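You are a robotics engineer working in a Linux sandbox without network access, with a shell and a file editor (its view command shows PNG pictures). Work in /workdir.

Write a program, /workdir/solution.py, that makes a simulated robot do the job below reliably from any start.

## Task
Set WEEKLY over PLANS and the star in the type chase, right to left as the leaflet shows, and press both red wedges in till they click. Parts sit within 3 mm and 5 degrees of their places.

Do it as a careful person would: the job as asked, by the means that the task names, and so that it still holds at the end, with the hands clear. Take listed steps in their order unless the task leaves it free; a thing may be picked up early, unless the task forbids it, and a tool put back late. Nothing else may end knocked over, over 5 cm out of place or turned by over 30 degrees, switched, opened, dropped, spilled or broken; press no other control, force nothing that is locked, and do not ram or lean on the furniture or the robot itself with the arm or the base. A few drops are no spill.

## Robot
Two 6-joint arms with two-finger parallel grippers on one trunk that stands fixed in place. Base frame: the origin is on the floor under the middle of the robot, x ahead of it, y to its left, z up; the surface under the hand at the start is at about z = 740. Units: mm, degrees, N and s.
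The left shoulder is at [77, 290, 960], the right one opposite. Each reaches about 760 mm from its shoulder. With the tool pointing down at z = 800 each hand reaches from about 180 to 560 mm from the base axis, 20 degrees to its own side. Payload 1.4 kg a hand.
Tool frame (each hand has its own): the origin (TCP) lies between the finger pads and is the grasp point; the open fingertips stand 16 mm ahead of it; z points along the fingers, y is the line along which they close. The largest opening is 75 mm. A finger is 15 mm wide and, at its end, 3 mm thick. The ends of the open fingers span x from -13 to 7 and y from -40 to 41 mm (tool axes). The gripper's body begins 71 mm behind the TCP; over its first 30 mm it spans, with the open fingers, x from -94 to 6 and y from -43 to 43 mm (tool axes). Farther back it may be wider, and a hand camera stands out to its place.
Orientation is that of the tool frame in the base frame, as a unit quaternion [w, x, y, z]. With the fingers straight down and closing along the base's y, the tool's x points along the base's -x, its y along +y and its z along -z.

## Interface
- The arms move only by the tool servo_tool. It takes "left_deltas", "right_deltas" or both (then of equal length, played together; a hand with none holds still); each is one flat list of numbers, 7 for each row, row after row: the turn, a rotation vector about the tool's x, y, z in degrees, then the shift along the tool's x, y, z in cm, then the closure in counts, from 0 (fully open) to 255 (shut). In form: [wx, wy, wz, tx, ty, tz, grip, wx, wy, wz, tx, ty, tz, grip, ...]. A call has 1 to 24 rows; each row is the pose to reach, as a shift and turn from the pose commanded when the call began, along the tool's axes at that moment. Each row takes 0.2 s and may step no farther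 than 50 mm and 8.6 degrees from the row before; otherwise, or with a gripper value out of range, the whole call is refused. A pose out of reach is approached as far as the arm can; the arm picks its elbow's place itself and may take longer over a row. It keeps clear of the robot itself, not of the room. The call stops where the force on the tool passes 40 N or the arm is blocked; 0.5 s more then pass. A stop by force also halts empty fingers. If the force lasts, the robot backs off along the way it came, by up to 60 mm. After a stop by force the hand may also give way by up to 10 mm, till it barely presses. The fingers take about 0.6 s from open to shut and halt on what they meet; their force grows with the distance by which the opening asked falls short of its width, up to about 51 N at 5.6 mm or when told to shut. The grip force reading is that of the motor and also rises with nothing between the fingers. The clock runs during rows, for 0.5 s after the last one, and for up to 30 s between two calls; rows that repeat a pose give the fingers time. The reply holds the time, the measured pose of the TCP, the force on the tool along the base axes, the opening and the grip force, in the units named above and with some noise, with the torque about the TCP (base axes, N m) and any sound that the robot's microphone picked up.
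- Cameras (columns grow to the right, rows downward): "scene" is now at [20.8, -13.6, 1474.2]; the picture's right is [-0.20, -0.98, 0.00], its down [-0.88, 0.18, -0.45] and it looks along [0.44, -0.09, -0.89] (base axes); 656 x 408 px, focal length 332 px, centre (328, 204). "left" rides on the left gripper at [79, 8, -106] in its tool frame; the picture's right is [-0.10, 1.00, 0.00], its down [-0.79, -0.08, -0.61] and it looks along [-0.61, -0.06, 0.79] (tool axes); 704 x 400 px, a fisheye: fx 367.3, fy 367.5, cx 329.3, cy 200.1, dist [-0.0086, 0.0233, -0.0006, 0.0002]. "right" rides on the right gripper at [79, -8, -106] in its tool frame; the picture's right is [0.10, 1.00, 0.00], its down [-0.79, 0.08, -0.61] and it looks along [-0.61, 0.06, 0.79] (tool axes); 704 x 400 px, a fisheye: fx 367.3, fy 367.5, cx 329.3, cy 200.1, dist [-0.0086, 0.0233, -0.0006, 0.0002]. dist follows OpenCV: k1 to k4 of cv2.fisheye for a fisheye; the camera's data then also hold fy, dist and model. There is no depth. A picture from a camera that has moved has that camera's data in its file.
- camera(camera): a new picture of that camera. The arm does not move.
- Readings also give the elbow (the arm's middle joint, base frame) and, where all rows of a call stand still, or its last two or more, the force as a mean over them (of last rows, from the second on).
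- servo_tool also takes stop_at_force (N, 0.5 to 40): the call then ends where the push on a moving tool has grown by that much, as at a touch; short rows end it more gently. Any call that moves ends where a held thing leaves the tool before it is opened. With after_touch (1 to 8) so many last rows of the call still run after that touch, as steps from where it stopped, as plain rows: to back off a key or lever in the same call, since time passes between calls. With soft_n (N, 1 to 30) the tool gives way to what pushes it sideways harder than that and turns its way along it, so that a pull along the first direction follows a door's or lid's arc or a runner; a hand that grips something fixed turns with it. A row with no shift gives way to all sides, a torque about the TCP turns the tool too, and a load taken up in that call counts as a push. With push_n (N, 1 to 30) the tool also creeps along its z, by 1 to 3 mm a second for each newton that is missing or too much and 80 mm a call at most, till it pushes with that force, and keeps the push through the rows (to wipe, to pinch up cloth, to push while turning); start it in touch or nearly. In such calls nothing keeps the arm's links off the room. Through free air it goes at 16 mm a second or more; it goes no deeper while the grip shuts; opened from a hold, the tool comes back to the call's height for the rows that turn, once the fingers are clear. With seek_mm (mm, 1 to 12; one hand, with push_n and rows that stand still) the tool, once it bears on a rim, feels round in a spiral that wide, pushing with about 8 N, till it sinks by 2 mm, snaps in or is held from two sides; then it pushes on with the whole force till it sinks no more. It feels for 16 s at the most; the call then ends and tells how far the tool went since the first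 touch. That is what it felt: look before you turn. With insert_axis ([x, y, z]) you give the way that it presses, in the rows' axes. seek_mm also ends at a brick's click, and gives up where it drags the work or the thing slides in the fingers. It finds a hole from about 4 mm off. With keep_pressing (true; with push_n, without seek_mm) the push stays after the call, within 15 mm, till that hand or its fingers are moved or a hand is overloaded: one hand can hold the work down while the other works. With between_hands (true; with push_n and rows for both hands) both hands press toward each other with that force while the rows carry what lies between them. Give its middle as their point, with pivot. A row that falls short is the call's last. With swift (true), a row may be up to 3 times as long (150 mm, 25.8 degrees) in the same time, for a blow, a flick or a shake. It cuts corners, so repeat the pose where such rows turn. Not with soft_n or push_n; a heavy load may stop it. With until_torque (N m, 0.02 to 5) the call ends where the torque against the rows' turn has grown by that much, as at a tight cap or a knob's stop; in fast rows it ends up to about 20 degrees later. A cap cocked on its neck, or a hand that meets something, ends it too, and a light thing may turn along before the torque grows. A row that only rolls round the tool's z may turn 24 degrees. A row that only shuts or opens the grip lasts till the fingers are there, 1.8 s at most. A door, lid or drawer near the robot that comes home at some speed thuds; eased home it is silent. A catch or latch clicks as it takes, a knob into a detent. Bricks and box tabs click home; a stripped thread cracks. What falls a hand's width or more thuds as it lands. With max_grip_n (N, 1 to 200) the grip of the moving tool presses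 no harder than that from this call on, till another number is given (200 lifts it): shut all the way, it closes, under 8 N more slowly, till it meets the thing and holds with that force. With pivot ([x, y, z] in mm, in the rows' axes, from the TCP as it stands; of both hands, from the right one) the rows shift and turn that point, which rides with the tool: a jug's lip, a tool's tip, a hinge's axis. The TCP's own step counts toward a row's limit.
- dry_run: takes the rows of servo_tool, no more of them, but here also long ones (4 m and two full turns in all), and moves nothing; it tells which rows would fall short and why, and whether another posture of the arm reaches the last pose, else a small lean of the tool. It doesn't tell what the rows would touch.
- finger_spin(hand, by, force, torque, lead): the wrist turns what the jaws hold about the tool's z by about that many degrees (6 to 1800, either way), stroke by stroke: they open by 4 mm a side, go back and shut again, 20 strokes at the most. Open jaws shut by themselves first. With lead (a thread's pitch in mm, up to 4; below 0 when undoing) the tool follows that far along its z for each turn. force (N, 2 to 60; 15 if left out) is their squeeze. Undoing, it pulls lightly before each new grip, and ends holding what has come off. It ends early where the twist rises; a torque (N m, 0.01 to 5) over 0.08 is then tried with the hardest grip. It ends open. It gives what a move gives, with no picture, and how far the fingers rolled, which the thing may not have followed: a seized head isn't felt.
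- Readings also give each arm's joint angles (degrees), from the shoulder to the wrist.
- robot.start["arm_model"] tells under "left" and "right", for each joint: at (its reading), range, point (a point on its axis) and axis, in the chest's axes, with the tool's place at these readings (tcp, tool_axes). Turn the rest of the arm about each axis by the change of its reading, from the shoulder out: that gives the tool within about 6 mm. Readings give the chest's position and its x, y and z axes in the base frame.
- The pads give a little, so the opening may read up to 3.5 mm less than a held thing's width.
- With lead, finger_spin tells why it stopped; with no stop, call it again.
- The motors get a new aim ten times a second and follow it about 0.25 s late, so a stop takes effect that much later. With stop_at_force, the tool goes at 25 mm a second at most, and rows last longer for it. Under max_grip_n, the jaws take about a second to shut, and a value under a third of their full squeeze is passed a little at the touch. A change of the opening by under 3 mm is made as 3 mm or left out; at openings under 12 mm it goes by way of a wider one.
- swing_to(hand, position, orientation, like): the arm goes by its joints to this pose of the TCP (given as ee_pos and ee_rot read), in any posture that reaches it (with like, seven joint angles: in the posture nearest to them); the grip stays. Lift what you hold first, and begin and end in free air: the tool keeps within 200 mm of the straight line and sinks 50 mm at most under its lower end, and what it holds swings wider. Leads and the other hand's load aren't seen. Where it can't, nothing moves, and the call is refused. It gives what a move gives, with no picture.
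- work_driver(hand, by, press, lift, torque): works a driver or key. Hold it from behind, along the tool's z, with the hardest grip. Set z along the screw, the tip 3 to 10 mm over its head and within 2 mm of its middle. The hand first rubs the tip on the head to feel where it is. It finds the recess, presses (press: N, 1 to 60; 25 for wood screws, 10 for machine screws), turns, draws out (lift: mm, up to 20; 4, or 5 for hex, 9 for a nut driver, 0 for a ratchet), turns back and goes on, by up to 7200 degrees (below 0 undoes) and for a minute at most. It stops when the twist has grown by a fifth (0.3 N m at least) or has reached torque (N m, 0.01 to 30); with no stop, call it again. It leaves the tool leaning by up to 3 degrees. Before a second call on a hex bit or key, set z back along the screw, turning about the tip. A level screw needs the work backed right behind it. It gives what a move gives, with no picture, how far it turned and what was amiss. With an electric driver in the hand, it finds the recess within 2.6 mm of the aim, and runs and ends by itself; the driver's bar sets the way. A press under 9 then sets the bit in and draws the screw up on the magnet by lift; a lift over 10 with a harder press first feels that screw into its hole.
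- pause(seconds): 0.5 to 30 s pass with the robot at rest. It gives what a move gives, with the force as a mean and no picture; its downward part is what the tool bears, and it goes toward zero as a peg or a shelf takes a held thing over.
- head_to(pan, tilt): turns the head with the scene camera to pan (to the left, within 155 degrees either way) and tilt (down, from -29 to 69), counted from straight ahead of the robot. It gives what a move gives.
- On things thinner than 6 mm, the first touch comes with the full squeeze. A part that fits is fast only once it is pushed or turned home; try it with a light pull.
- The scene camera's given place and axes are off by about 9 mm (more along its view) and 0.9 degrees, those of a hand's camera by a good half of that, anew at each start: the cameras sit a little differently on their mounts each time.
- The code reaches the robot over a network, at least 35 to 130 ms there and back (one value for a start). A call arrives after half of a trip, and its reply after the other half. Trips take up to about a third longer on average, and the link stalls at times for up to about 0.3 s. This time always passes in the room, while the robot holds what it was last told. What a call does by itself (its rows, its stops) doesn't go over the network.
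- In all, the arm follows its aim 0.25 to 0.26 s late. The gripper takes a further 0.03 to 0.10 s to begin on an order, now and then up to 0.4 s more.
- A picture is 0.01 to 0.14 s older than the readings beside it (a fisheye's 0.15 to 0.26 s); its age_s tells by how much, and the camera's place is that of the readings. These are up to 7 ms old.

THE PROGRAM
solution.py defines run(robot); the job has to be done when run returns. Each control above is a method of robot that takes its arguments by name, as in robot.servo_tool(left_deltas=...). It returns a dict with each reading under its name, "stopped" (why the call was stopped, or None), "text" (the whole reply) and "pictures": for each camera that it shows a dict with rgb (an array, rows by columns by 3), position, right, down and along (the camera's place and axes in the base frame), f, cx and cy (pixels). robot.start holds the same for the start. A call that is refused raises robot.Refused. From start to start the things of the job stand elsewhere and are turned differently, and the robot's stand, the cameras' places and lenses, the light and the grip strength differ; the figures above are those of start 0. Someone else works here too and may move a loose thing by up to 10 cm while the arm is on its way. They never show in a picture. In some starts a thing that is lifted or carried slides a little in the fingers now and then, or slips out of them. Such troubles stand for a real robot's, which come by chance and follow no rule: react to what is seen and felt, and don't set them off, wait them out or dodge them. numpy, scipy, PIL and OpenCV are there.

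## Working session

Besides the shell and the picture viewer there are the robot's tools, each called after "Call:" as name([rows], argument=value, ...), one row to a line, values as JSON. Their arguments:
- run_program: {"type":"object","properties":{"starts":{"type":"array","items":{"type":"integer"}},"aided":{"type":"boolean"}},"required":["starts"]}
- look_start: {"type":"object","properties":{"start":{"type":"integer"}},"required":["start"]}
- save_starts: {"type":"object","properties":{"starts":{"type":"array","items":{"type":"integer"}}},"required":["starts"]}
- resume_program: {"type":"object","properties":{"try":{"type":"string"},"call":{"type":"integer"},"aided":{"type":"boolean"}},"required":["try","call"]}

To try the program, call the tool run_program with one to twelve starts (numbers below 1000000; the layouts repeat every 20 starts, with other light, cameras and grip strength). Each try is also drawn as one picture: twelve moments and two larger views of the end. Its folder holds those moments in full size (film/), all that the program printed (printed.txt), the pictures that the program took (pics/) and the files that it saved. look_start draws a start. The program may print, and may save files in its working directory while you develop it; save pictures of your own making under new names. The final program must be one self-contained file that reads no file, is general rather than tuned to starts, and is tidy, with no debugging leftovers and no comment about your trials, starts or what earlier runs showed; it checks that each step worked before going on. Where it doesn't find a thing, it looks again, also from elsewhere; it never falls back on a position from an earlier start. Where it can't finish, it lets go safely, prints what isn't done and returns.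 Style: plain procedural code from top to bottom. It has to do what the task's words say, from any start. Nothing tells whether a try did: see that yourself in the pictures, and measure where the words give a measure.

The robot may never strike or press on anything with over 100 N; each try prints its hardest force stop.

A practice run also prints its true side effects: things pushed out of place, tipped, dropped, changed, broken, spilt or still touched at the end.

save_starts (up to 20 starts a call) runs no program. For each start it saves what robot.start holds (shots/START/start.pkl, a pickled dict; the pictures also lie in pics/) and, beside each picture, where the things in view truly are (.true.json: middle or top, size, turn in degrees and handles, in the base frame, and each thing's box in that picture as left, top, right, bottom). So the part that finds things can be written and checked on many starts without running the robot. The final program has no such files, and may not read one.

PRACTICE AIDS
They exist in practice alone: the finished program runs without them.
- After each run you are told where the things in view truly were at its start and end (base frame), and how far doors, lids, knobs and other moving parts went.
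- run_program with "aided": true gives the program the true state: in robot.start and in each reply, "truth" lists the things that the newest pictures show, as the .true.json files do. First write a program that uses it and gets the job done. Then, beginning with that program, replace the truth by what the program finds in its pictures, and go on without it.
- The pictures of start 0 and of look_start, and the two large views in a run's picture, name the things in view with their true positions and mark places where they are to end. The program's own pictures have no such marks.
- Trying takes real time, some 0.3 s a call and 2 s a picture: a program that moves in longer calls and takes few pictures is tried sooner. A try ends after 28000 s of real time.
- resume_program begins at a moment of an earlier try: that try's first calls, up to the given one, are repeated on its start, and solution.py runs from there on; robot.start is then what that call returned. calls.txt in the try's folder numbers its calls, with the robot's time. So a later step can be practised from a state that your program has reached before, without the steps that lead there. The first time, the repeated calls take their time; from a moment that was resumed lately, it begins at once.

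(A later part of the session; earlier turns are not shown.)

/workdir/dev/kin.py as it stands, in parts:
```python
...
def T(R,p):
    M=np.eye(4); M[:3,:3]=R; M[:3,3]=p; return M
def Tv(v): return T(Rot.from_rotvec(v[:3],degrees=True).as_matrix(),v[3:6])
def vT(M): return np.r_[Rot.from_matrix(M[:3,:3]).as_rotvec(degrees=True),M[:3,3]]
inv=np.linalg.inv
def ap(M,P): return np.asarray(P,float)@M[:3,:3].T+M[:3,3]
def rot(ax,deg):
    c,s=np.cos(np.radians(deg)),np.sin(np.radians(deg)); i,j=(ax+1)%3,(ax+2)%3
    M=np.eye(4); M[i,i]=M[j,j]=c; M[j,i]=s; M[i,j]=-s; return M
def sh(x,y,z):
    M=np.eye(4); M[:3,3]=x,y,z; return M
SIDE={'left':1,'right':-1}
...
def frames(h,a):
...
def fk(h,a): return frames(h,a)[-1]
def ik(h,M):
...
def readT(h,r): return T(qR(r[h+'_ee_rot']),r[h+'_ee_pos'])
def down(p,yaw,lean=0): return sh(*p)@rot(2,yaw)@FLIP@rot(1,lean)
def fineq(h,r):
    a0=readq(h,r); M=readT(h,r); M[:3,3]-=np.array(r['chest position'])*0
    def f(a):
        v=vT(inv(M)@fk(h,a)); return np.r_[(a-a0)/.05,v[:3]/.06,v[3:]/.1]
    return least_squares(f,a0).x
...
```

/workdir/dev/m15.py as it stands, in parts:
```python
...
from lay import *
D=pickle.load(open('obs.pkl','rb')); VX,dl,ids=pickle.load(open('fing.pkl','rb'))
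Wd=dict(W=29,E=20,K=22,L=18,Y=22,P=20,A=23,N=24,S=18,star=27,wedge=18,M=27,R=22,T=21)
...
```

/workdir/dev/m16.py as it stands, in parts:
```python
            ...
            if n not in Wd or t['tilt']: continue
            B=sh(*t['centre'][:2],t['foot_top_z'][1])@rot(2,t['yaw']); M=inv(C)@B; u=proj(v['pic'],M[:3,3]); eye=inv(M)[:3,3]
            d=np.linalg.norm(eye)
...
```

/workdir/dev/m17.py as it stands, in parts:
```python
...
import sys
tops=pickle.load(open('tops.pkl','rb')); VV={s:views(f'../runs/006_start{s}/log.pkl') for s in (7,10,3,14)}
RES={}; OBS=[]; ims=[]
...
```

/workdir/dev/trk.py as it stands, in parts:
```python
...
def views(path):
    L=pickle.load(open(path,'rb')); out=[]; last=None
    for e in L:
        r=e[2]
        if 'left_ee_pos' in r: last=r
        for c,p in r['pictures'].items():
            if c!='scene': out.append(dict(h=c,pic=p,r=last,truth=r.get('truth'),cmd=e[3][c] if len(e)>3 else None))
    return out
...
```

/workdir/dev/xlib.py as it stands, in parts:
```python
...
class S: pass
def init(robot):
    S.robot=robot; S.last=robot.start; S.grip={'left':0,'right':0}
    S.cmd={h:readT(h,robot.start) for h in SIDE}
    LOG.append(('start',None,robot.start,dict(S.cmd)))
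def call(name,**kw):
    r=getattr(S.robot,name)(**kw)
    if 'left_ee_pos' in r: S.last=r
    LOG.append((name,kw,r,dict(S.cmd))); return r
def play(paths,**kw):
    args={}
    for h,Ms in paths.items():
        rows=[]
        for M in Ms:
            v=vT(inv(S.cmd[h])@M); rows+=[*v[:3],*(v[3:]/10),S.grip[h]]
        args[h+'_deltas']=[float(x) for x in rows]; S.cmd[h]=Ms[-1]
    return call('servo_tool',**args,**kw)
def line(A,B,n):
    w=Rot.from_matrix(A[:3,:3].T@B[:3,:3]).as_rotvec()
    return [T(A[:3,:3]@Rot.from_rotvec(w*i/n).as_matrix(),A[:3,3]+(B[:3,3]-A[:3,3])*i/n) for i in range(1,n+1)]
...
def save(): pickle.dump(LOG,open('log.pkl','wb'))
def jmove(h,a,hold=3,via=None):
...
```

```bash
cd /workdir/dev; export OMP_NUM_THREADS=1 OPENBLAS_NUM_THREADS=1; cat > m18.py <<'E'
from trk import *
D=pickle.load(open('obs.pkl','rb')); RES,OBS=pickle.load(open('gly.pkl','rb')); VX,dl,ids=pickle.load(open('fing.pkl','rb'))
out={}
for s in (7,10,3,14):
    V=views(f'../runs/006_start{s}/log.pkl'); TR={}
    for v in V:
        for t in v['truth'] or []: TR[t['name'],tuple(t['centre'])]=t
    cal=pickle.load(open('cal.pkl','rb'))
    for h in SIDE:
        E=[dict(d,kind='c') for d in D if d['s']==s and d['h']==h]
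        X=inv(Tv(dl[ids.index((s,h))])@inv(E[0]['X']))
        for n,s2,i,M,inl in OBS:
            v=V[i] if s2==s else None
            if v is None or v['h']!=h or inl<.55: continue
            a=fineq(h,v['r']); x,X0=cal[s,h]; p=(fk(h,a+x)@X0@M)[:3,3]
            t=min(TR.values(),key=lambda t:np.linalg.norm(p[:2]-t['centre'][:2]))
            E.append(dict(kind='b',a=a,e=ik(h,v['cmd'])-a,M=M,C=sh(*t['centre'][:2],t['foot_top_z'][1])@rot(2,t['yaw']),n=n))
        out[s,h]=(X,E); print(s,h,len(E))
pickle.dump(out,open('obs2.pkl','wb'))
E
python3 m18.py
cat > m19.py <<'E'
from kin import *
import sys
O=pickle.load(open('obs2.pkl','rb'))
def torque(h,a):
    F=frames(h,a); pts=[(1,[0,0,132],1.5),(2,[120,0,50],1.0),(3,[10,0,-50],.45),(4,[0,0,-20],.4),(6,[-35,0,-95],.8)]
    t=np.zeros(6); ax=[2,1,1,1,0,2]
    for j in range(6):
        for k,p,m in pts:
            if k>=j: t[j]+=np.cross(ap(F[k],p)-F[j][:3,3],[0,0,-9.81*m])@F[j][:3,ax[j]]/1000
    return t
PR=dict(o=[5]*6,x=[.3]*3+[1.5]*3,f=[1]*6,e=[.5]*6,g=[3]*6,b=[2]*3+[8]*3,r=[5]*3,s=[2]*6,c=[2]*6,k=[1]*12,S=[1]*6,C=[1]*6)
def pose(h,d,X,y):
    a=d['a'].copy(); a0=d['a']
    if 'o' in y: a+=y['o']
    if 'f' in y: a+=y['f']*d['t']
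    if 'e' in y: a+=y['e']*np.clip(d['e'],-1,1)
    if 'g' in y: a+=y['g']*(a0-[0,20,20,-40,0,0])/100
    if 's' in y: a+=y['s']*np.sin(np.radians(a0))
    if 'c' in y: a+=y['c']*np.cos(np.radians(a0))
    if 'S' in y: a+=y['S']*np.sin(2*np.radians(a0))
    if 'C' in y: a+=y['C']*np.cos(2*np.radians(a0))
    M=fk(h,a)
    if 'b' in y: M=sh(60,300*SIDE[h],960)@Tv(y['b'])@sh(-60,-300*SIDE[h],-960)@M
    if 'r' in y: M[:3,:3]=Tv(np.r_[y['r'],0,0,0])[:3,:3]@M[:3,:3]
    return M@X@Tv(y['x'])
def run(mode,verbose):
  rc=[];rb=[];ev=0
  for (s,h),(X,E) in O.items():
    for d in E: d['t']=torque(h,d['a'])
    keys='x'+mode; pr=np.concatenate([PR[k] for k in keys]+[[.3]*3]); cut=np.cumsum([len(PR[k]) for k in keys])
    def res(x,raw=False):
        parts=np.split(x,cut); y=dict(zip(keys,parts)); z=parts[-1]; R=[]
        for d in E:
            C=d['C']@Tv([0,0,z[0],z[1],z[2],0]) if d['kind']=='c' else d['C']
            v=vT(inv(C)@pose(h,d,X,y)@d['M']) if d['kind']=='c' else vT(inv(C)@pose(h,d,X,y)@d['M'])
            if d['kind']=='b': v[2]=(v[2]+90)%180-90 if abs(v[2])>90 else v[2]
            R.append(v if raw else v/([.15,.15,.15,.5,.5,.5] if d['kind']=='c' else [99,99,1.,.8,.8,1.2]))
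        return np.array(R) if raw else np.r_[np.ravel(R),x/pr]
    x=np.zeros(len(pr)); n=6*len(E)
    for it in range(3):
        r0=res(x); J=np.stack([(res(x+1e-3*e)-r0)/1e-3 for e in np.eye(len(x))],1); dx=0*x
        for k in range(10):
            rr=r0+J@dx; w=np.ones(len(rr)); q=(rr[:n].reshape(-1,6)**2).mean(1)
            if k: w[:n]=np.repeat(1/(1+q/max(4,2*np.median(q))),6)
            dx=-np.linalg.solve((J.T*w)@J,(J.T*w)@r0)
        x=x+dx
    rr=res(x); ev+=(w*rr**2).sum()+np.linalg.slogdet(((J*pr).T*w)@(J*pr))[1]
    r=res(x,True); rc+=[v for v,d in zip(r,E) if d['kind']=='c']; rb+=[v for v,d in zip(r,E) if d['kind']=='b']
    if verbose: print(s,h[0],*[f'{k}{p}' for k,p in zip(keys,np.split(x,cut)) if k!='x'])
  print(mode,'ev %.0f'%ev,'chase',np.median(np.abs(rc),0)*1.5,'blk',np.median(np.abs(rb),0)[2:]*1.5)
for m in sys.argv[1:]: run(m.rstrip('!'),m[-1]=='!')
E
python3 m19.py oe oeb oer oef oeg oesc oefg oefscSC
```

```text
7 left 23
7 right 32
10 left 34
10 right 18
3 left 33
3 right 39
14 left 20
14 right 33
oe ev 4264 chase [0.22 0.22 0.12 1.25 0.72 0.81] blk [0.57 1.33 1.85 2.27]
oeb ev 2216 chase [0.15 0.16 0.12 0.52 0.48 0.5 ] blk [0.6  0.87 0.89 1.49]
oer ev 4166 chase [0.18 0.19 0.13 1.11 0.67 0.85] blk [0.73 1.18 1.81 2.23]
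oef ev 3270 chase [0.15 0.21 0.12 0.93 0.62 0.65] blk [0.63 1.15 1.56 1.81]
oeg ev 2775 chase [0.17 0.17 0.17 0.7  0.64 0.7 ] blk [0.88 1.   1.1  2.1 ]
oesc ev 2801 chase [0.17 0.18 0.12 0.65 0.49 0.62] blk [0.9  1.08 1.04 2.06]
oefg ev 2771 chase [0.15 0.17 0.17 0.66 0.52 0.69] blk [0.88 1.   1.06 1.96]
oefscSC ev 2915 chase [0.13 0.19 0.13 0.46 0.47 0.59] blk [0.86 0.94 1.08 1.82]
```

```bash
cd /workdir/dev; export OMP_NUM_THREADS=1 OPENBLAS_NUM_THREADS=1; python3 m19.py 'oeb!' 'oebf!' oebg oebr 2>&1 | cut -c1-260
```

```text
7 l o[ 0.52  0.12 -0.08  0.53 -2.93  0.44] e[-0.42 -0.02  0.09  0.01 -0.18 -0.16] b[ 0.11 -0.21  0.08  2.14  4.11 -4.02]
7 r o[-0.01  0.8  -0.17  0.09 -0.27  0.8 ] e[-0.4  -0.12 -0.08 -0.26 -0.13 -0.11] b[-0.08 -0.98 -0.   -2.26  1.66 -3.75]
10 l o[ 0.12  0.61  0.23  4.84  0.93 -3.65] e[-0.33 -0.11 -0.01 -0.15 -0.13 -0.07] b[-0.1  -0.82  0.02 21.23 -5.5  -4.98]
10 r o[ 0.31  0.94  0.78 -1.51 -1.78 -1.03] e[-0.35 -0.07 -0.02 -0.06 -0.15 -0.12] b[ 0.1  -1.19  0.05 -2.61  1.48  0.31]
3 l o[ 0.18  0.73 -0.03  3.08  0.14  1.15] e[-0.31 -0.06  0.01 -0.16 -0.2   0.02] b[-0.1  -0.95  0.03 12.34 -1.09 -6.8 ]
3 r o[ 0.13  1.89  0.18  4.94 -0.39 -3.05] e[-0.26 -0.16 -0.03 -0.15 -0.28 -0.09] b[ 0.28 -1.51  0.02 22.83 -2.22 -3.3 ]
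14 l o[ 0.08  1.38 -0.8   5.28 -0.02  1.78] e[-0.4   0.01  0.04  0.05 -0.06 -0.33] b[  0.12  -1.33   0.01  16.76   0.77 -10.21]
14 r o[ 0.07  0.81 -0.16  2.47 -0.1  -1.54] e[-0.49 -0.1  -0.01 -0.13 -0.19 -0.04] b[ 0.19 -0.53  0.01  9.62 -1.02 -3.83]
oeb ev 2216 chase [0.15 0.16 0.12 0.52 0.48 0.5 ] blk [0.6  0.87 0.89 1.49]
7 l o[ 0.63 -0.66  0.1   0.51 -2.86  0.34] e[-0.43 -0.05  0.06  0.05 -0.17 -0.16] b[ 0.1  -0.16  0.1   1.5   3.32 -3.11] f[ 0.    0.05 -0.02  0.63  0.64  0.07]
7 r o[ 0.02 -0.32 -1.29 -0.03 -0.39  0.76] e[-0.36 -0.16 -0.1  -0.24 -0.12 -0.11] b[-0.09 -0.73  0.   -1.11  2.16 -1.41] f[ 0.    0.07  0.29  0.5   0.43 -0.09]
10 l o[ 0.32  1.45 -1.75  5.12  0.79 -3.87] e[-0.34 -0.07  0.08 -0.05 -0.09 -0.08] b[-0.1  -1.02  0.05 19.64 -6.05 -3.35] f[ 0.   -0.04  0.28  1.12  0.91  0.06]
10 r o[ 0.25  0.49  0.88 -1.27 -1.84 -0.89] e[-0.34 -0.09 -0.04 -0.04 -0.14 -0.12] b[ 0.2  -1.18  0.04 -3.2   1.8   0.29] f[ 0.    0.04 -0.07  0.77  0.3  -0.1 ]
3 l o[ 0.19  0.64 -0.25  3.    0.12  1.16] e[-0.3  -0.06 -0.   -0.13 -0.14  0.  ] b[-0.13 -0.88  0.03 12.47 -1.15 -2.99] f[0.   0.01 0.05 0.69 1.49 0.03]
3 r o[ 0.2   0.89  1.02  6.36 -0.31 -3.13] e[-0.21 -0.19 -0.08 -0.16 -0.31 -0.12] b[ 0.29 -1.65  0.03 22.75 -3.25 -8.54] f[ 0.    0.07 -0.37  1.25  0.07  0.07]
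14 l o[ 0.36 -1.56  1.09  6.11  0.26  1.43] e[-0.43 -0.06 -0.1  -0.05 -0.1  -0.26] b[  0.33  -0.81   0.06  16.76  -2.71 -16.33] f[ 0.    0.13 -0.41  1.63  0.39 -0.07]
14 r o[ 0.05  0.42 -0.02  2.7  -0.05 -1.52] e[-0.48 -0.11 -0.02 -0.12 -0.16 -0.03] b[ 0.18 -0.52  0.01  9.73 -0.91 -4.08] f[ 0.    0.02 -0.05  0.33  1.23  0.13]
oebf ev 2239 chase [0.11 0.15 0.11 0.54 0.47 0.46] blk [0.62 0.83 0.84 1.48]
oebg ev 2341 chase [0.12 0.16 0.1  0.54 0.43 0.36] blk [0.65 0.81 0.85 1.71]
oebr ev 2335 chase [0.14 0.16 0.11 0.45 0.45 0.46] blk [0.6  0.85 0.91 1.44]
```

```bash
cd /workdir/dev; export OMP_NUM_THREADS=1 OPENBLAS_NUM_THREADS=1; cat > m20.py <<'E'
from kin import *
import sys
O=pickle.load(open('obs2.pkl','rb'))
BL=np.array([-.38,-.08,0,-.1,-.15,-.1])
def pose(h,d,X,x):
    M=fk(h,d['a']+x[:6]+BL*np.clip(d['e'],-1,1)); s=sh(60,300*SIDE[h],960)
    return s@Tv(x[6:12])@inv(s)@M@X@Tv(x[12:18])
mu=np.array([.15,.9,0,0,0,0, 0,-.95,0,0,0,-3, 0,0,0,0,0,0]); 
def run(pr,nv,known,verbose=False):
  rb=[]; rc=[]
  for (s,h),(X,E) in O.items():
    Cs=[d for d in E if d['kind']=='c']; use=Cs[:nv]
    def res(x):
        C=use[0]['C']@Tv([0,0,x[18],x[19],x[20],0])
        return np.r_[np.ravel([vT(inv(C)@pose(h,d,X,x)@d['M'])/[.15,.15,.15,.5,.5,.5] for d in use]),(x[:18]-mu)/pr,x[18:]/known]
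    x=least_squares(res,np.r_[mu,0,0,0],loss='soft_l1',f_scale=2).x
    r=np.array([vT(inv(d['C'])@pose(h,d,X,x)@d['M'])[3:] @ d['C'][:3,:3].T for d in E if d['kind']=='b']); rb+=list(r)
    if verbose: print(s,h[0],x[:12],x[18:],'|',np.median(r,0),r.std(0))
  print(nv,known,'blk',np.median(np.abs(rb),0)*1.5,np.percentile(np.abs(rb),95,0))
pr=np.array([.3,.5,.5,4,2,3, .2,.4,.1,15,5,4, .3,.3,.3,1,1,1])
for nv in (3,6,12): run(pr,nv,30,nv==12)
run(pr,6,.3)
E
python3 m20.py
```

```text
3 30 blk [12.74  3.74  2.67] [20.2   6.86  6.23]
6 30 blk [14.43  3.13  2.27] [18.68  7.26  5.18]
7 l [ 0.15  0.62 -0.52  0.4  -2.88  0.26  0.14 -0.16  0.    0.75  0.22 -0.54] [-0.86  1.6   8.32] | [-0.62 -7.37  1.11] [0.65 0.81 1.02]
7 r [ 0.15  0.78  0.74 -0.75 -0.34  1.05 -0.01 -0.94  0.    0.09  0.03  0.28] [-0.04  0.17  1.18] | [ 1.87 -1.51 -2.47] [2.72 1.58 3.71]
10 l [ 0.16  0.96  0.51  4.26  0.9  -3.48 -0.16 -0.85  0.    4.14 -0.12 -0.77] [  0.84 -10.09  14.16] | [-17.01   5.32   0.57] [1.03 1.12 1.12]
10 r [ 0.15  0.92  0.09 -0.8  -1.64 -1.16 -0.04 -1.24  0.   -0.83  0.06 -1.19] [-0.01  1.23 -3.76] | [ 3.38 -2.35  1.48] [1.21 2.12 2.79]
3 l [ 0.15  0.71  0.05  2.66  0.21  1.09  0.19 -0.64  0.    2.47 -0.   -2.34] [-0.31 -5.63  8.14] | [-9.23  1.77  0.6 ] [1.38 1.02 1.3 ]
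3 r [ 0.14  1.4   0.61  4.42 -0.35 -2.63 -0.14 -1.07 -0.    4.65 -0.03 -0.34] [ 0.25 -9.75 16.25] | [-17.08   0.98  -0.66] [0.96 1.45 2.25]
14 l [ 0.16  1.16 -1.05  5.2   0.81 -0.82 -0.4  -0.27  0.    2.94  0.01 -5.21] [-2.64 -7.34  9.27] | [-13.68  -0.5   -2.81] [4.96 3.93 1.9 ]
14 r [ 0.15  0.78  0.2   2.06  0.16 -1.33 -0.11 -0.65 -0.    2.03 -0.04 -1.03] [ 0.14 -3.54  7.48] | [-7.26  1.46  1.45] [0.71 0.95 1.44]
12 30 blk [14.94  3.08  2.28] [18.48  6.97  5.61]
6 0.3 blk [1.95 1.54 2.29] [5.76 4.4  5.16]
```

```bash
cd /workdir/dev; export OMP_NUM_THREADS=1 OPENBLAS_NUM_THREADS=1; cat > m21.py <<'E'
from kin import *
def jac(h,a):
    F=frames(h,a); p=F[-1][:3,3]; ax=[2,1,1,1,0,2]
    return np.array([np.r_[np.cross(F[j][:3,ax[j]],p-F[j][:3,3])/1000,F[j][:3,ax[j]]] for j in range(6)]).T
for s in (7,10,3):
  L=pickle.load(open(f'../runs/006_start{s}/log.pkl','rb'))
  for h in SIDE:
    E=[];Tq=[];Dr=[]; prev=None
    for n,kw,r,cmd in L:
        if n=='pause':
            a=fineq(h,r); c=ik(h,cmd[h])
            if prev is not None and abs(c-prev).max()>1:
                E.append(c-a); Tq.append(jac(h,a).T@np.r_[r[h+'_ft_force'],r[h+'_moment']]); Dr.append(c-prev)
            prev=c
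    E=np.array(E);Tq=np.array(Tq);Dr=np.array(Dr)
    print(s,h,len(E)); K=[np.polyfit(np.radians(E[:,j]),-Tq[:,j],1) for j in range(6)]
    print('  K',np.array([k[0] for k in K]),'off',np.array([k[1] for k in K]),'res',np.array([np.std(np.polyval(K[j],np.radians(E[:,j]))+Tq[:,j]) for j in range(6)]))
    for sg in (1,-1): print('  e',sg,np.array([np.median(E[sg*Dr[:,j]>4,j]) for j in range(6)]),'sd',np.array([np.std(E[sg*Dr[:,j]>4,j]) for j in range(6)]))
print(r['text'])
E
python3 m21.py 2>&1 | grep -v Warn
```

```text
7 left 19
  K [ 20.36 -14.64  96.15 -81.24   3.74   1.37] off [-0.01 -0.34  0.4   0.09 -0.01  0.06] res [0.36 0.27 0.51 0.51 0.1  0.2 ]
  e 1 [0.14 1.3  0.6  0.89 0.77 0.68] sd [0.2  0.17 0.19 0.2  0.16 0.13]
  e -1 [-0.25 -1.8  -1.01 -0.74 -0.53 -0.69] sd [0.15 0.34 0.28 0.18 0.15 0.09]
7 right 18
  K [ 27.8  -16.64  97.6  -40.73   0.62   7.04] off [-0.07 -0.16  0.35 -0.12 -0.03 -0.01] res [0.31 0.21 0.38 0.92 0.15 0.17]
  e 1 [0.44 1.19 0.41 0.77 0.91 0.83] sd [0.1  0.68 0.12 0.16 0.11 0.1 ]
  e -1 [-0.42 -1.24 -1.16 -0.59 -0.85 -0.77] sd [0.06 0.38 0.19 0.18 0.11 0.12]
10 left 23
  K [ 1.99 -7.58  4.68 -8.74  4.35  0.35] off [ 0.04 -0.29 -0.35 -0.23  0.04  0.02] res [0.28 0.46 1.46 1.08 0.14 0.2 ]
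  e 1 [0.51 1.24 1.13 0.41 0.82 2.18] sd [2.39 2.06 3.17 1.54 0.26 2.65]
  e -1 [-0.29 -3.34 -0.6  -1.12 -0.88 -0.73] sd [2.62 1.56 4.14 1.28 0.34 1.44]
10 right 19
  K [-0.23 -1.71  4.73 -7.33  0.42 -0.17] off [-0.06 -0.07  0.07 -0.07 -0.   -0.08] res [0.19 0.5  1.43 1.02 0.1  0.17]
  e 1 [0.22 1.35 0.78 0.76 0.67 0.74] sd [6.06 1.18 5.42 0.69 1.74 6.86]
  e -1 [-0.43 -1.63 -1.05 -1.03 -0.93 -0.85] sd [11.79  6.91  1.06  3.52  1.79  6.95]
3 left 19
  K [ -0.29  -3.98  13.15 -26.81   0.79   0.14] off [-0.02  0.05  0.34  0.1  -0.04  0.02] res [0.26 0.47 1.06 0.58 0.11 0.1 ]
  e 1 [0.4  1.31 0.56 0.94 0.69 0.61] sd [3.79 0.98 1.32 0.75 0.2  1.9 ]
  e -1 [-1.88 -0.97 -1.41 -0.67 -0.69 -0.74] sd [2.86 1.51 1.91 0.32 0.39 2.23]
3 right 18
  K [ 0.38 -1.49  1.73 -0.98 -0.17  0.52] off [-0.1  -0.22 -0.14 -0.04 -0.04  0.01] res [0.3  0.47 1.38 1.01 0.12 0.13]
  e 1 [0.32 1.18 0.72 1.03 0.89 0.8 ] sd [5.74 4.19 3.93 2.41 1.25 0.16]
  e -1 [-0.1  -1.69 -1.21 -0.72 -0.9  -0.7 ] sd [1.47 3.28 6.13 1.93 4.22 3.22]
time_s: 230.7
left_ee_pos: [188.8, 474.4, 915.9]
left_ee_rot: [-0.009, -0.343, 0.939, -0.005]
left_ft_force: [1.1, 0.4, -0.2]
left_mean force: [0.53, 0.2, 0.03]
left_moment: [0.05, 0.01, -0.03]
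left_width: 75.0
left_finger_force: 0.0
left_joint angles: [-51.2, 0.5, 0.0, 119.1, 61.7, 90.0, -11.1]
left_elbow: [74.0, 317.2, 1224.1]
right_ee_pos: [229.1, -462.4, 894.8]
right_ee_rot: [-0.08, 0.357, 0.93, 0.017]
right_ft_force: [2.8, -2.3, -0.5]
right_mean force: [2.55, -2.65, -0.25]
right_moment: [-0.05, 0.06, -0.02]
right_width: 75.0
right_finger_force: 0.1
right_joint angles: [-42.7, 13.6, 0.0, 111.6, 64.2, 91.5, -0.5]
right_elbow: [119.9, -354.9, 1217.0]
right joints allow a turn about the tool's z of: [120.0, -120.0]
chest position: [-0.1, -0.1, 960.0]
chest axes: [[1.0, 0.0, 0.0], [0.0, 1.0, 0.0], [0.0, 0.0, 1.0]]
head pan, tilt: [6.2, 66.3]
```

```bash
cd /workdir/dev; export OMP_NUM_THREADS=1 OPENBLAS_NUM_THREADS=1; python3 -c "
from kin import *
ims=[pickle.load(open(f'../shots/{s}/start.pkl','rb'))['pictures']['left' if s%2 else 'right']['rgb'][:260,60:660] for s in range(1,13)]
cv2.imwrite('../v/a.png',np.vstack([np.hstack(ims[i:i+3]) for i in range(0,12,3)])[:,:,::-1])
"
```

```text
(no output)
```

View /workdir/v/a.png

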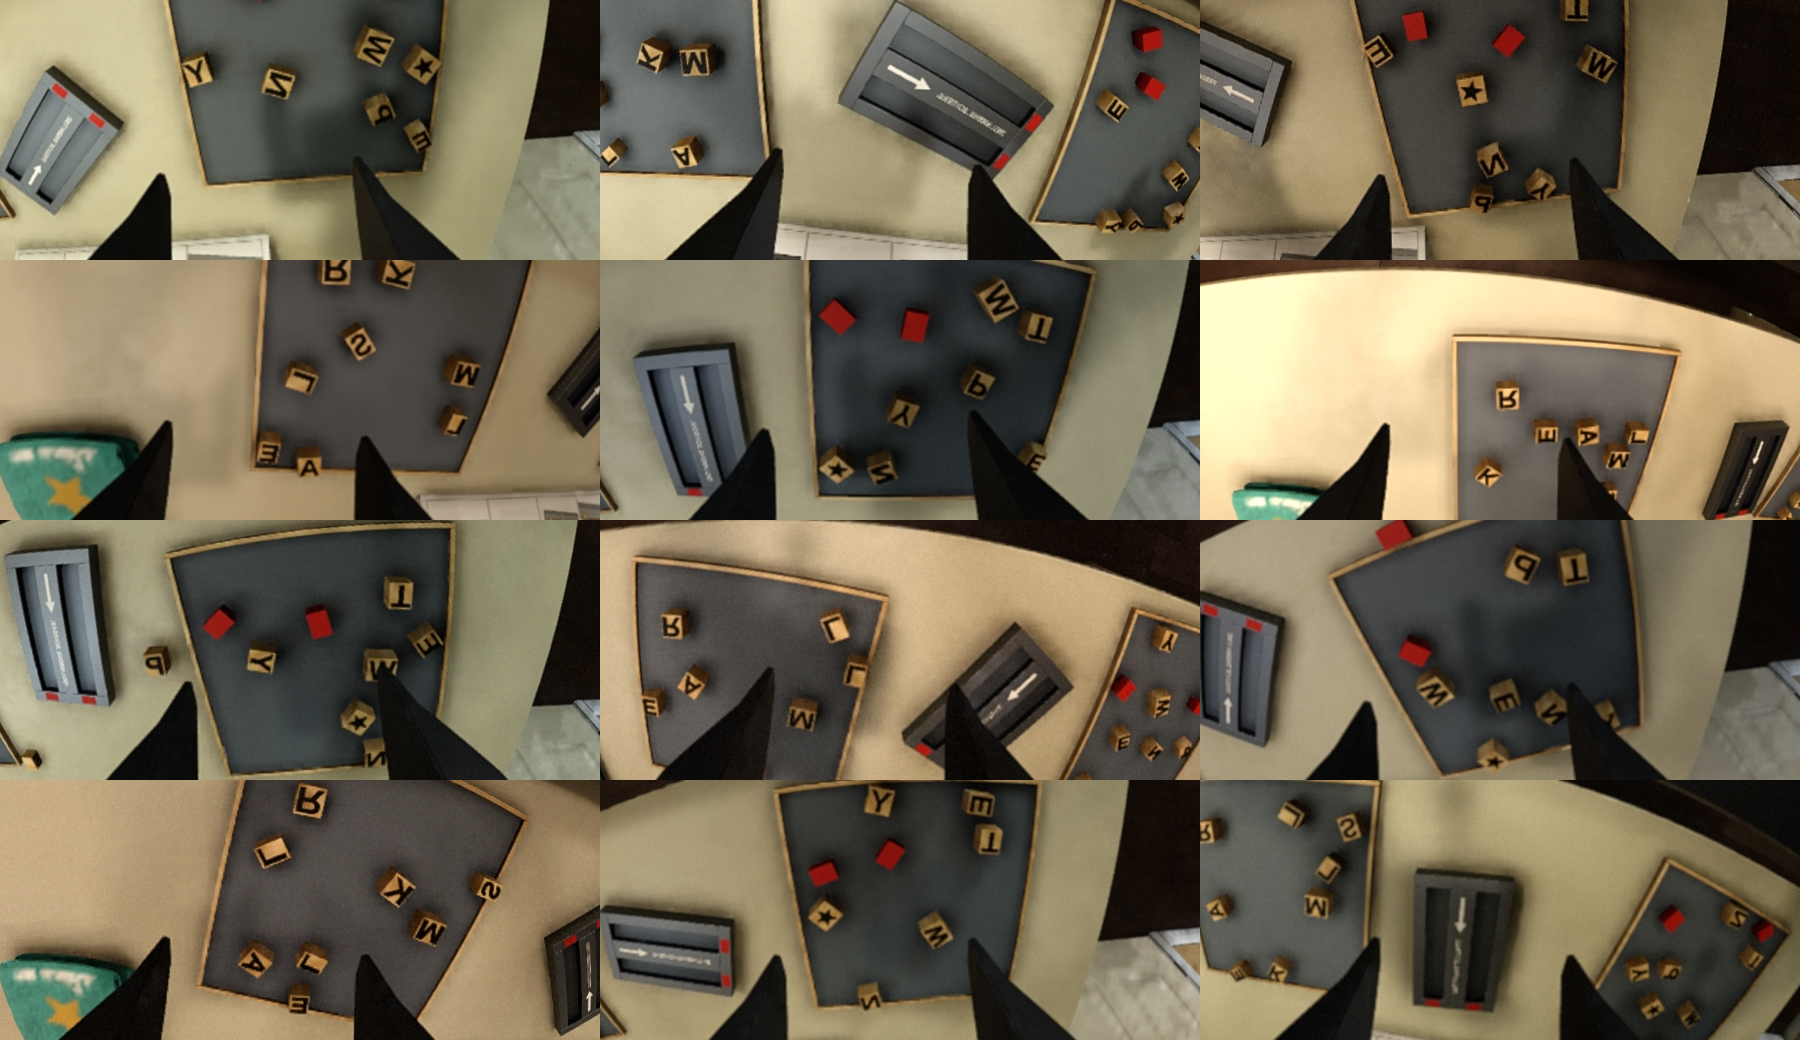

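```bash
mkdir -p /workdir/src; cd /workdir/src; export OMP_NUM_THREADS=1 OPENBLAS_NUM_THREADS=1
python3 - <<'E'
import pickle,numpy as np
RES,_=pickle.load(open('../dev/gly.pkl','rb'))
for n,L in RES.items():
    print(n,[len(p) for p in L],' | '.join(' '.join('%.1f,%.1f'%tuple(v) for v in p) for p in L))
d=pickle.load(open('../shots/3/start.pkl','rb')); p=d['pictures']['left']; print({k:v for k,v in p.items() if k!='rgb'}); print(d['left_ee_pos'],d['left_ee_rot'],[k for k in d])
VX,dl,ids=pickle.load(open('../dev/fing.pkl','rb')); print(dl.mean(0),dl.std(0))
E
```

```text
R [13, 7] 5.0,-9.9 9.5,-10.1 9.5,10.0 -2.0,10.0 -5.6,9.2 -8.0,7.0 -8.4,3.7 -7.5,0.4 -4.4,-2.0 -9.3,-10.0 -4.3,-9.9 0.0,-2.9 5.1,-2.2 | 5.2,6.8 5.1,1.0 -1.6,1.2 -3.4,2.2 -3.8,3.8 -3.3,5.5 -1.6,6.5
Y [9] -2.4,-10.2 2.2,-10.1 2.2,-1.9 9.2,9.9 4.5,9.8 -0.3,1.9 -4.8,10.0 -9.5,9.7 -2.4,-1.9
E [12] -8.1,-10.2 8.2,-10.2 8.1,9.8 -7.7,9.7 -7.7,6.2 3.8,6.2 3.8,1.9 -6.9,1.8 -7.0,-1.9 3.7,-2.0 3.7,-6.6 -8.1,-6.6
W [13] -8.4,-10.1 -3.1,-10.2 -0.0,4.4 3.2,-10.2 8.3,-10.0 13.1,10.0 8.8,10.1 5.6,-5.0 2.4,10.0 -2.5,10.1 -5.7,-5.0 -8.8,10.0 -13.2,10.1
L [6] -7.2,-9.5 7.9,-9.4 7.8,10.4 3.3,10.2 3.4,-6.1 -7.2,-6.1
M [13] -12.3,-10.7 -7.6,-10.5 -8.3,6.3 -2.2,-10.5 1.8,-10.4 7.5,6.6 7.1,-10.4 11.6,-10.4 11.4,9.7 4.7,9.7 -0.3,-4.8 -5.5,9.5 -12.4,9.5
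P [11, 7] 4.0,-9.8 8.4,-9.9 8.2,9.9 -1.5,10.0 -5.2,9.3 -8.0,7.3 -8.6,3.7 -7.9,0.1 -5.2,-2.4 -1.7,-3.2 4.1,-3.1 | 4.0,6.5 4.0,0.7 -1.4,0.4 -3.5,1.5 -4.0,3.6 -3.3,5.6 -1.3,6.5
K [12] 5.0,-10.0 9.4,-10.1 9.5,9.7 5.0,9.7 5.2,0.7 -3.5,9.7 -9.2,9.8 -0.6,1.4 -9.8,-10.0 -4.4,-10.0 3.1,-0.9 5.0,-3.2
A [8, 3] -10.1,-9.8 -5.7,-9.9 -3.9,-4.8 3.8,-5.0 5.5,-9.8 10.0,-10.1 2.8,9.5 -2.8,9.6 | -2.8,-1.8 -0.1,6.8 2.9,-1.7
star [10] 0.1,10.3 -3.0,2.8 -11.0,2.5 -4.6,-2.5 -6.7,-10.4 -0.1,-5.9 6.8,-10.3 4.8,-2.5 11.0,2.5 2.9,2.9
T [8] -2.3,-9.9 2.4,-10.0 2.4,6.5 8.9,6.6 8.9,10.1 -8.8,10.1 -8.8,6.7 -2.3,6.5
N [10] -10.5,-10.2 -4.3,-10.3 5.9,4.7 5.6,-10.3 10.4,-10.3 10.6,9.6 4.3,9.9 -5.9,-4.6 -5.7,9.7 -10.4,9.7
S [32] -3.5,4.2 -2.2,6.3 -0.0,6.8 2.1,6.2 2.7,4.9 2.4,2.5 0.5,2.5 -5.6,0.3 -7.3,-1.9 -7.4,-5.3 -6.7,-8.1 -3.6,-10.1 0.0,-10.4 3.7,-9.9 6.8,-8.0 7.9,-4.8 4.4,-4.0 2.7,-6.5 -0.0,-7.0 -2.6,-6.6 -3.5,-4.9 -3.1,-2.6 -0.9,-2.2 5.1,-0.2 7.0,2.2 7.0,5.2 6.1,8.0 3.4,9.8 0.0,10.1 -3.7,9.8 -6.3,8.0 -7.1,4.9
{'position': array([ 228.5,  316.7, 1091.7]), 'right': array([0.105 , 0.9944, 0.013 ]), 'down': array([ 0.785 , -0.0909,  0.6129]), 'along': array([ 0.6106, -0.0541, -0.7901]), 'f': 367.3, 'cx': 329.3, 'cy': 200.1, 'fy': 367.5, 'dist': array([-0.0086,  0.0233, -0.0006,  0.0002]), 'model': 'fisheye', 'age_s': 0.215}
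[307.9, 309.4, 984.7] [0.001, 0.003, 1.0, 0.006] ['stopped', 'text', 'time_s', 'left_ee_pos', 'left_ee_rot', 'left_ft_force', 'left_moment', 'left_width', 'left_finger_force', 'left_joint angles', 'left_elbow', 'right_ee_pos', 'right_ee_rot', 'right_ft_force', 'right_moment', 'right_width', 'right_finger_force', 'right_joint angles', 'right_elbow', 'chest position', 'chest axes', 'head pan, tilt', 'pictures', 'arm_model']
[-0.00352537 -0.12027989 -0.0184391   0.20209828  0.00131112 -0.03922636] [0.27554547 0.2976159  0.31434053 3.23840262 2.54449078 6.01408475]
```

```bash
cd /workdir/dev; export OMP_NUM_THREADS=1 OPENBLAS_NUM_THREADS=1; cat > e4.py <<'E'
def run(robot):
    init(robot); rng=np.random.default_rng(1); h='left'; OUT=[]
    try:
        jmove('right',ik('right',down([230,-470,920],-30)))
        a0=ik(h,down([330,250,850],0)); jmove(h,a0)
        for k in range(500):
            while True:
                az=np.radians(rng.uniform(-100,90)); r=rng.uniform(110,290)
                M=down([60+r*np.cos(az),300+r*np.sin(az),rng.uniform(765,860)],np.degrees(az)+rng.uniform(-115,115),rng.uniform(-30,30)); a=ik(h,M)
                if a is not None and 40<a[2]<84 and a[3]<-5 and abs(a[5])<115: break
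            v=vT(inv(S.cmd[h])@M); r=robot.dry_run(left_deltas=[float(x) for x in (*v[:3],*(v[3:]/10),0)])
            OUT.append((a,r['text']))
            if k==0: print(r.keys())
        pickle.dump(OUT,open('dry.pkl','wb'))
        band=np.array([.37,1.45,.85,.82,.8,.74]); sag=np.array([0,-.15,-.25,.07,0,0])
        a0=ik(h,down([420,150,800],0)); jmove(h,a0); ST=[]
        for k in range(60):
            a=ik(h,readT(h,S.last)); d=rng.uniform(-1,1,6)*[.6,1.5,1.5,1.2,1.2,1.5]-.3*(a-a0)
            c=a+d+sag+band*np.sign(d); play({h:[fk(h,c)]*(1 if k%2 else 3)}); a1=ik(h,readT(h,S.last)); call('pause',seconds=.6)
            ST.append((d,a1-a,ik(h,readT(h,S.last))-a))
        pickle.dump(ST,open('st.pkl','wb'))
        r=call('swing_to',hand=h,position=S.last['left_ee_pos'],orientation=S.last['left_ee_rot']); print(r['text'][:300])
    finally:
        save()
E
cat kin.py xlib.py e4.py > ../solution.py
```

```text
(no output)
```

Call:
run_program(starts=[2], aided=true)

```text
start 2: the program ran to its end; ended at 185 s after 625 calls; force stops 0; side effects: none; picture: runs/007_start2/film.png
truly, at the start (base frame, mm): type chase middle [349.0, -45.0, 750.0], turned -110.0 degrees; letter w type block middle [373.0, 280.0, 758.0], turned -113.0 degrees; letter e type block middle [378.0, -411.0, 758.0], turned -77.0 degrees; letter e type block middle [313.0, 124.0, 758.0], turned -15.0 degrees; letter k type block middle [332.0, -325.0, 758.0], turned -23.0 degrees; letter l type block middle [449.0, -403.0, 758.0], turned 37.0 degrees; letter y type block middle [461.0, 210.0, 758.0], turned 7.0 degrees; letter p type block middle [455.0, 251.0, 758.0], turned 159.0 degrees; letter l type block middle [319.0, -416.0, 758.0], turned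 113.0 degrees; letter a type block middle [439.0, -300.0, 758.0], turned -73.0 degrees; letter n type block middle [317.0, 290.0, 758.0], turned 77.0 degrees; letter s type block middle [234.0, -450.0, 758.0], turned 110.0 degrees; star type block middle [432.0, 332.0, 758.0], turned -54.0 degrees; locking wedge middle [279.0, 162.0, 756.0], turned -6.0 degrees; locking wedge middle [234.0, 133.0, 756.0], turned 31.0 degrees; first type tray middle [338.0, 220.0, 745.0], turned -86.0 degrees
truly, at the end (base frame, mm): type chase middle [349.0, -45.0, 750.0], turned -110.0 degrees; letter w type block middle [373.0, 280.0, 758.0], turned -113.0 degrees; letter e type block middle [378.0, -411.0, 758.0], turned -77.0 degrees; letter e type block middle [313.0, 124.0, 758.0], turned -15.0 degrees; letter k type block middle [332.0, -325.0, 758.0], turned -23.0 degrees; letter l type block middle [449.0, -403.0, 758.0], turned 37.0 degrees; letter y type block middle [461.0, 210.0, 758.0], turned 7.0 degrees; letter p type block middle [455.0, 251.0, 758.0], turned 159.0 degrees; letter l type block middle [319.0, -416.0, 758.0], turned 113.0 degrees; letter a type block middle [439.0, -300.0, 758.0], turned -73.0 degrees; letter n type block middle [317.0, 290.0, 758.0], turned 77.0 degrees; letter s type block middle [234.0, -450.0, 758.0], turned 110.0 degrees; star type block middle [432.0, 332.0, 758.0], turned -54.0 degrees; locking wedge middle [279.0, 162.0, 756.0], turned -6.0 degrees; locking wedge middle [234.0, 133.0, 756.0], turned 31.0 degrees; first type tray middle [338.0, 220.0, 745.0], turned -86.0 degrees
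dict_keys(['stopped', 'text', 'every row is in reach', 'truth', 'pictures'])
time_s: 185.2
left_ee_pos: [420.1, 143.7, 792.5]
left_ee_rot: [0.001, -0.004, 1.0, -0.005]
left_ft_force: [1.1, -0.8, -0.3]
left_moment: [-0.01, 0.02, 0.0]
left_width: 74.9
left_finger_force: 0.0
left_joint angles: [20.9, 45.0, 0.0, 85.6, 49.1, 89.5, 21.4]
left_elbow: [253.0, 225.8, 1147.0]
right_ee
```

```bash
cd /workdir/dev; export OMP_NUM_THREADS=1 OPENBLAS_NUM_THREADS=1; cat > m22.py <<'E'
from kin import *
import re,collections
O=pickle.load(open('../runs/007_start2/dry.pkl','rb'))
print(collections.Counter(re.sub(r'[-\d.]+','#',t)[:200] for a,t in O).most_common(6))
A=np.array([a for a,t in O]); bad=np.array(['body' in t or 'fall' in t or 'short' in t for a,t in O]); print(bad.mean())
R=np.array([np.hypot(*(fk('left',a)[:2,3]-[60,300])) for a in A]); 
Cm=np.array([np.hypot(*(ap(fk('left',a),[79,0,-106])[:2]-[60,300])) for a in A])
for lo in range(40,84,4): m=(A[:,2]>=lo)&(A[:,2]<lo+4); print(lo,m.sum(),round(bad[m].mean(),2),end=' | ')
print()
for a,r,c in list(zip(A[bad],R[bad],Cm[bad]))[:0]: print(a,r,c)
im=np.full((600,1500,3),255,np.uint8)
for a,b,r,c in zip(A,bad,R,Cm):
    col=(0,0,255) if b else (0,160,0); p=fk('left',a)[:3,3]
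    cv2.circle(im,(int(250+a[5]*2),int(590-(a[2]-38)*12)),3,col,-1); cv2.circle(im,(int(750+a[0]*2),int(590-(a[2]-38)*12)),3,col,-1); cv2.circle(im,(int(1000+(c-20)*1.5),int(590-(a[2]-38)*12)),3,col,-1)
ST=np.array(pickle.load(open('../runs/007_start2/st.pkl','rb'))); i2=np.full((300,1500,3),255,np.uint8)
for j in range(6):
    cv2.line(i2,(250*j+5,270),(250*j+245,30),(200,200,200)); cv2.line(i2,(250*j+5,150),(250*j+245,150),(200,200,200))
    for k,s in enumerate(ST): cv2.circle(i2,(int(250*j+125+s[0,j]*60),int(150-s[2,j]*60)),2,(255,0,0) if k%2 else (0,0,255),-1)
print('creep',np.abs(ST[::2,2]-ST[::2,1]).mean(0),np.abs(ST[1::2,2]-ST[1::2,1]).mean(0))
cv2.imwrite('../v/a.png',np.vstack([im,i2]))
E
python3 m22.py
```

```text
[("left hand would fall short: row # (row #: the arm would meet the robot's body; short by # mm and # degrees; no clear posture reaches the last pose from here)", 258), ('every row is in reach', 146), ("left hand would fall short: row # (row #: the arm would meet the robot's body; short by # mm and # degrees; no clear posture reaches the last pose from here; it does with the tool turned by [#, #, #] ", 68), ("left hand would fall short: row # (row #: the arm would meet the robot's body; short by # mm and # degrees; another posture of the arm reaches the last pose)", 26), ('left hand would fall short: row # (row #: joint # at its end (# is at the shoulder); short by # mm and # degrees; no clear posture reaches the last pose from here)', 1), ('left hand would fall short: row # (row #: joint # at its end (# is at the shoulder); short by # mm and # degrees; another posture of the arm reaches the last pose)', 1)]
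0.708
40 44 0.34 | 44 63 0.51 | 48 72 0.51 | 52 60 0.65 | 56 52 0.71 | 60 55 0.84 | 64 50 0.94 | 68 45 0.93 | 72 32 1.0 | 76 16 1.0 | 80 11 1.0 | 
creep [0.02 0.03 0.06 0.06 0.04 0.04] [0.04 0.16 0.17 0.17 0.14 0.23]
```

View /workdir/v/a.png

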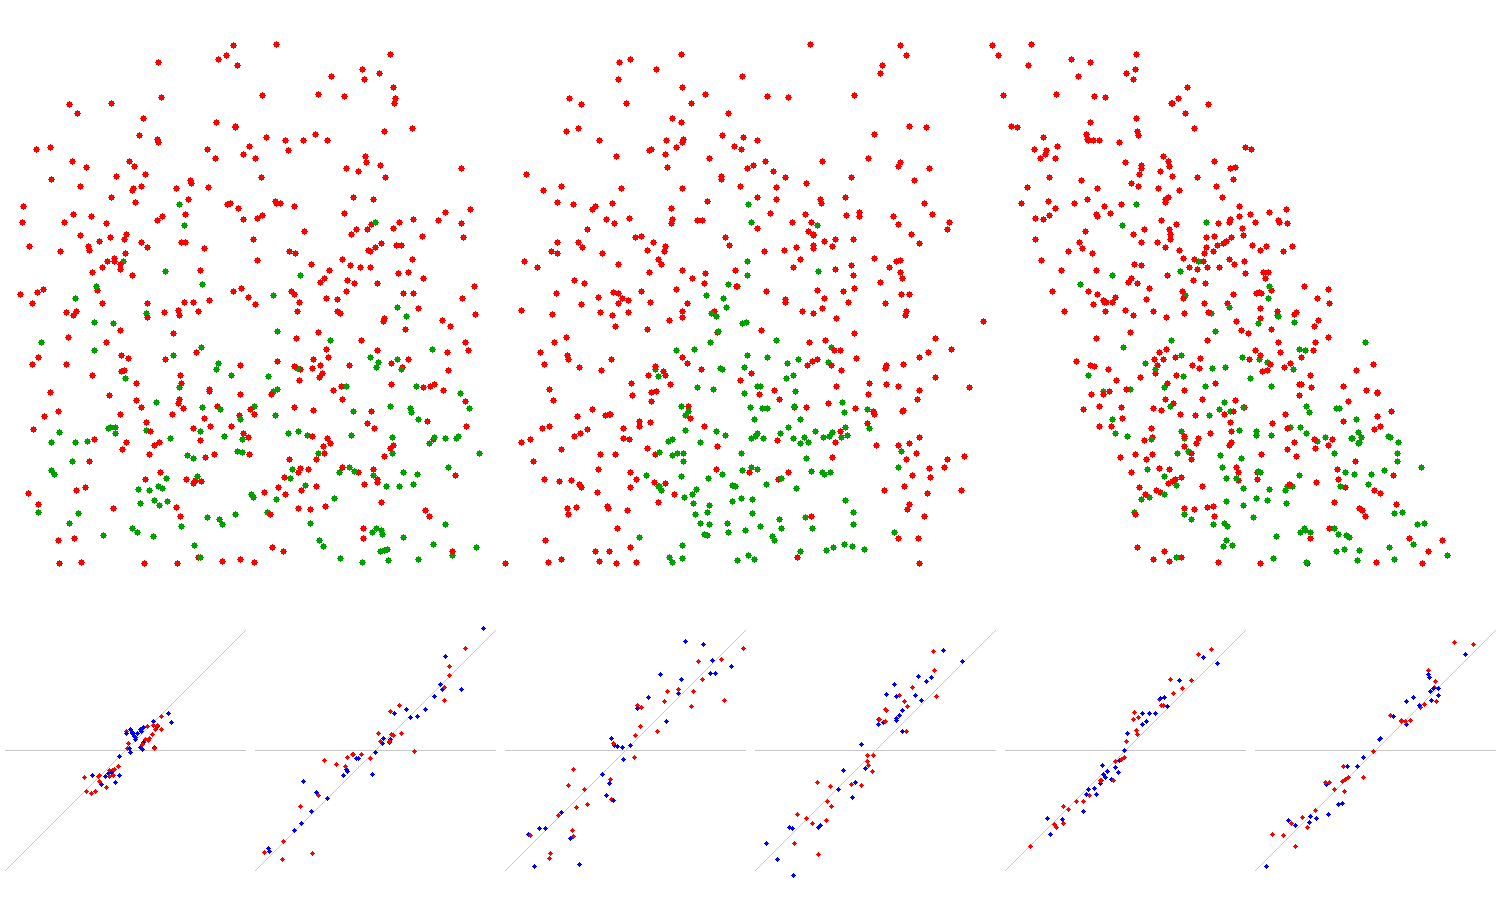

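```bash
cd /workdir/dev; export OMP_NUM_THREADS=1 OPENBLAS_NUM_THREADS=1; cat > m23.py <<'E'
from kin import *
O=pickle.load(open('../runs/007_start2/dry.pkl','rb'))
A=np.array([a for a,t in O]); bad=np.array(['no clear' in t for a,t in O]); oth=np.array(['another' in t for a,t in O])
im=np.full((1000,1500,3),255,np.uint8)
for k,pt in enumerate(([0,0,0],[79,0,-106],[-44,0,-166])):
  for a,b,o in zip(A,bad,oth):
    col=(0,0,255) if b else (255,0,0) if o else (0,160,0); p=ap(fk('left',a),pt)
    cv2.circle(im,(int(500*k+250-(p[1]-300)*.8),int(400-p[0])),3,col,-1)
    cv2.circle(im,(int(500*k+60+np.hypot(p[0]-60,p[1]-300)),int(980-(p[2]-740)*1.5)),3,col,-1)
  for x in (100,200,300): cv2.line(im,(500*k,400-x),(500*k+480,400-x),(200,200,200)); cv2.line(im,(500*k+60+x,500),(500*k+60+x,1000),(200,200,200))
cv2.imwrite('../v/a.png',im)
E
python3 m23.py
```

```text
(no output)
```

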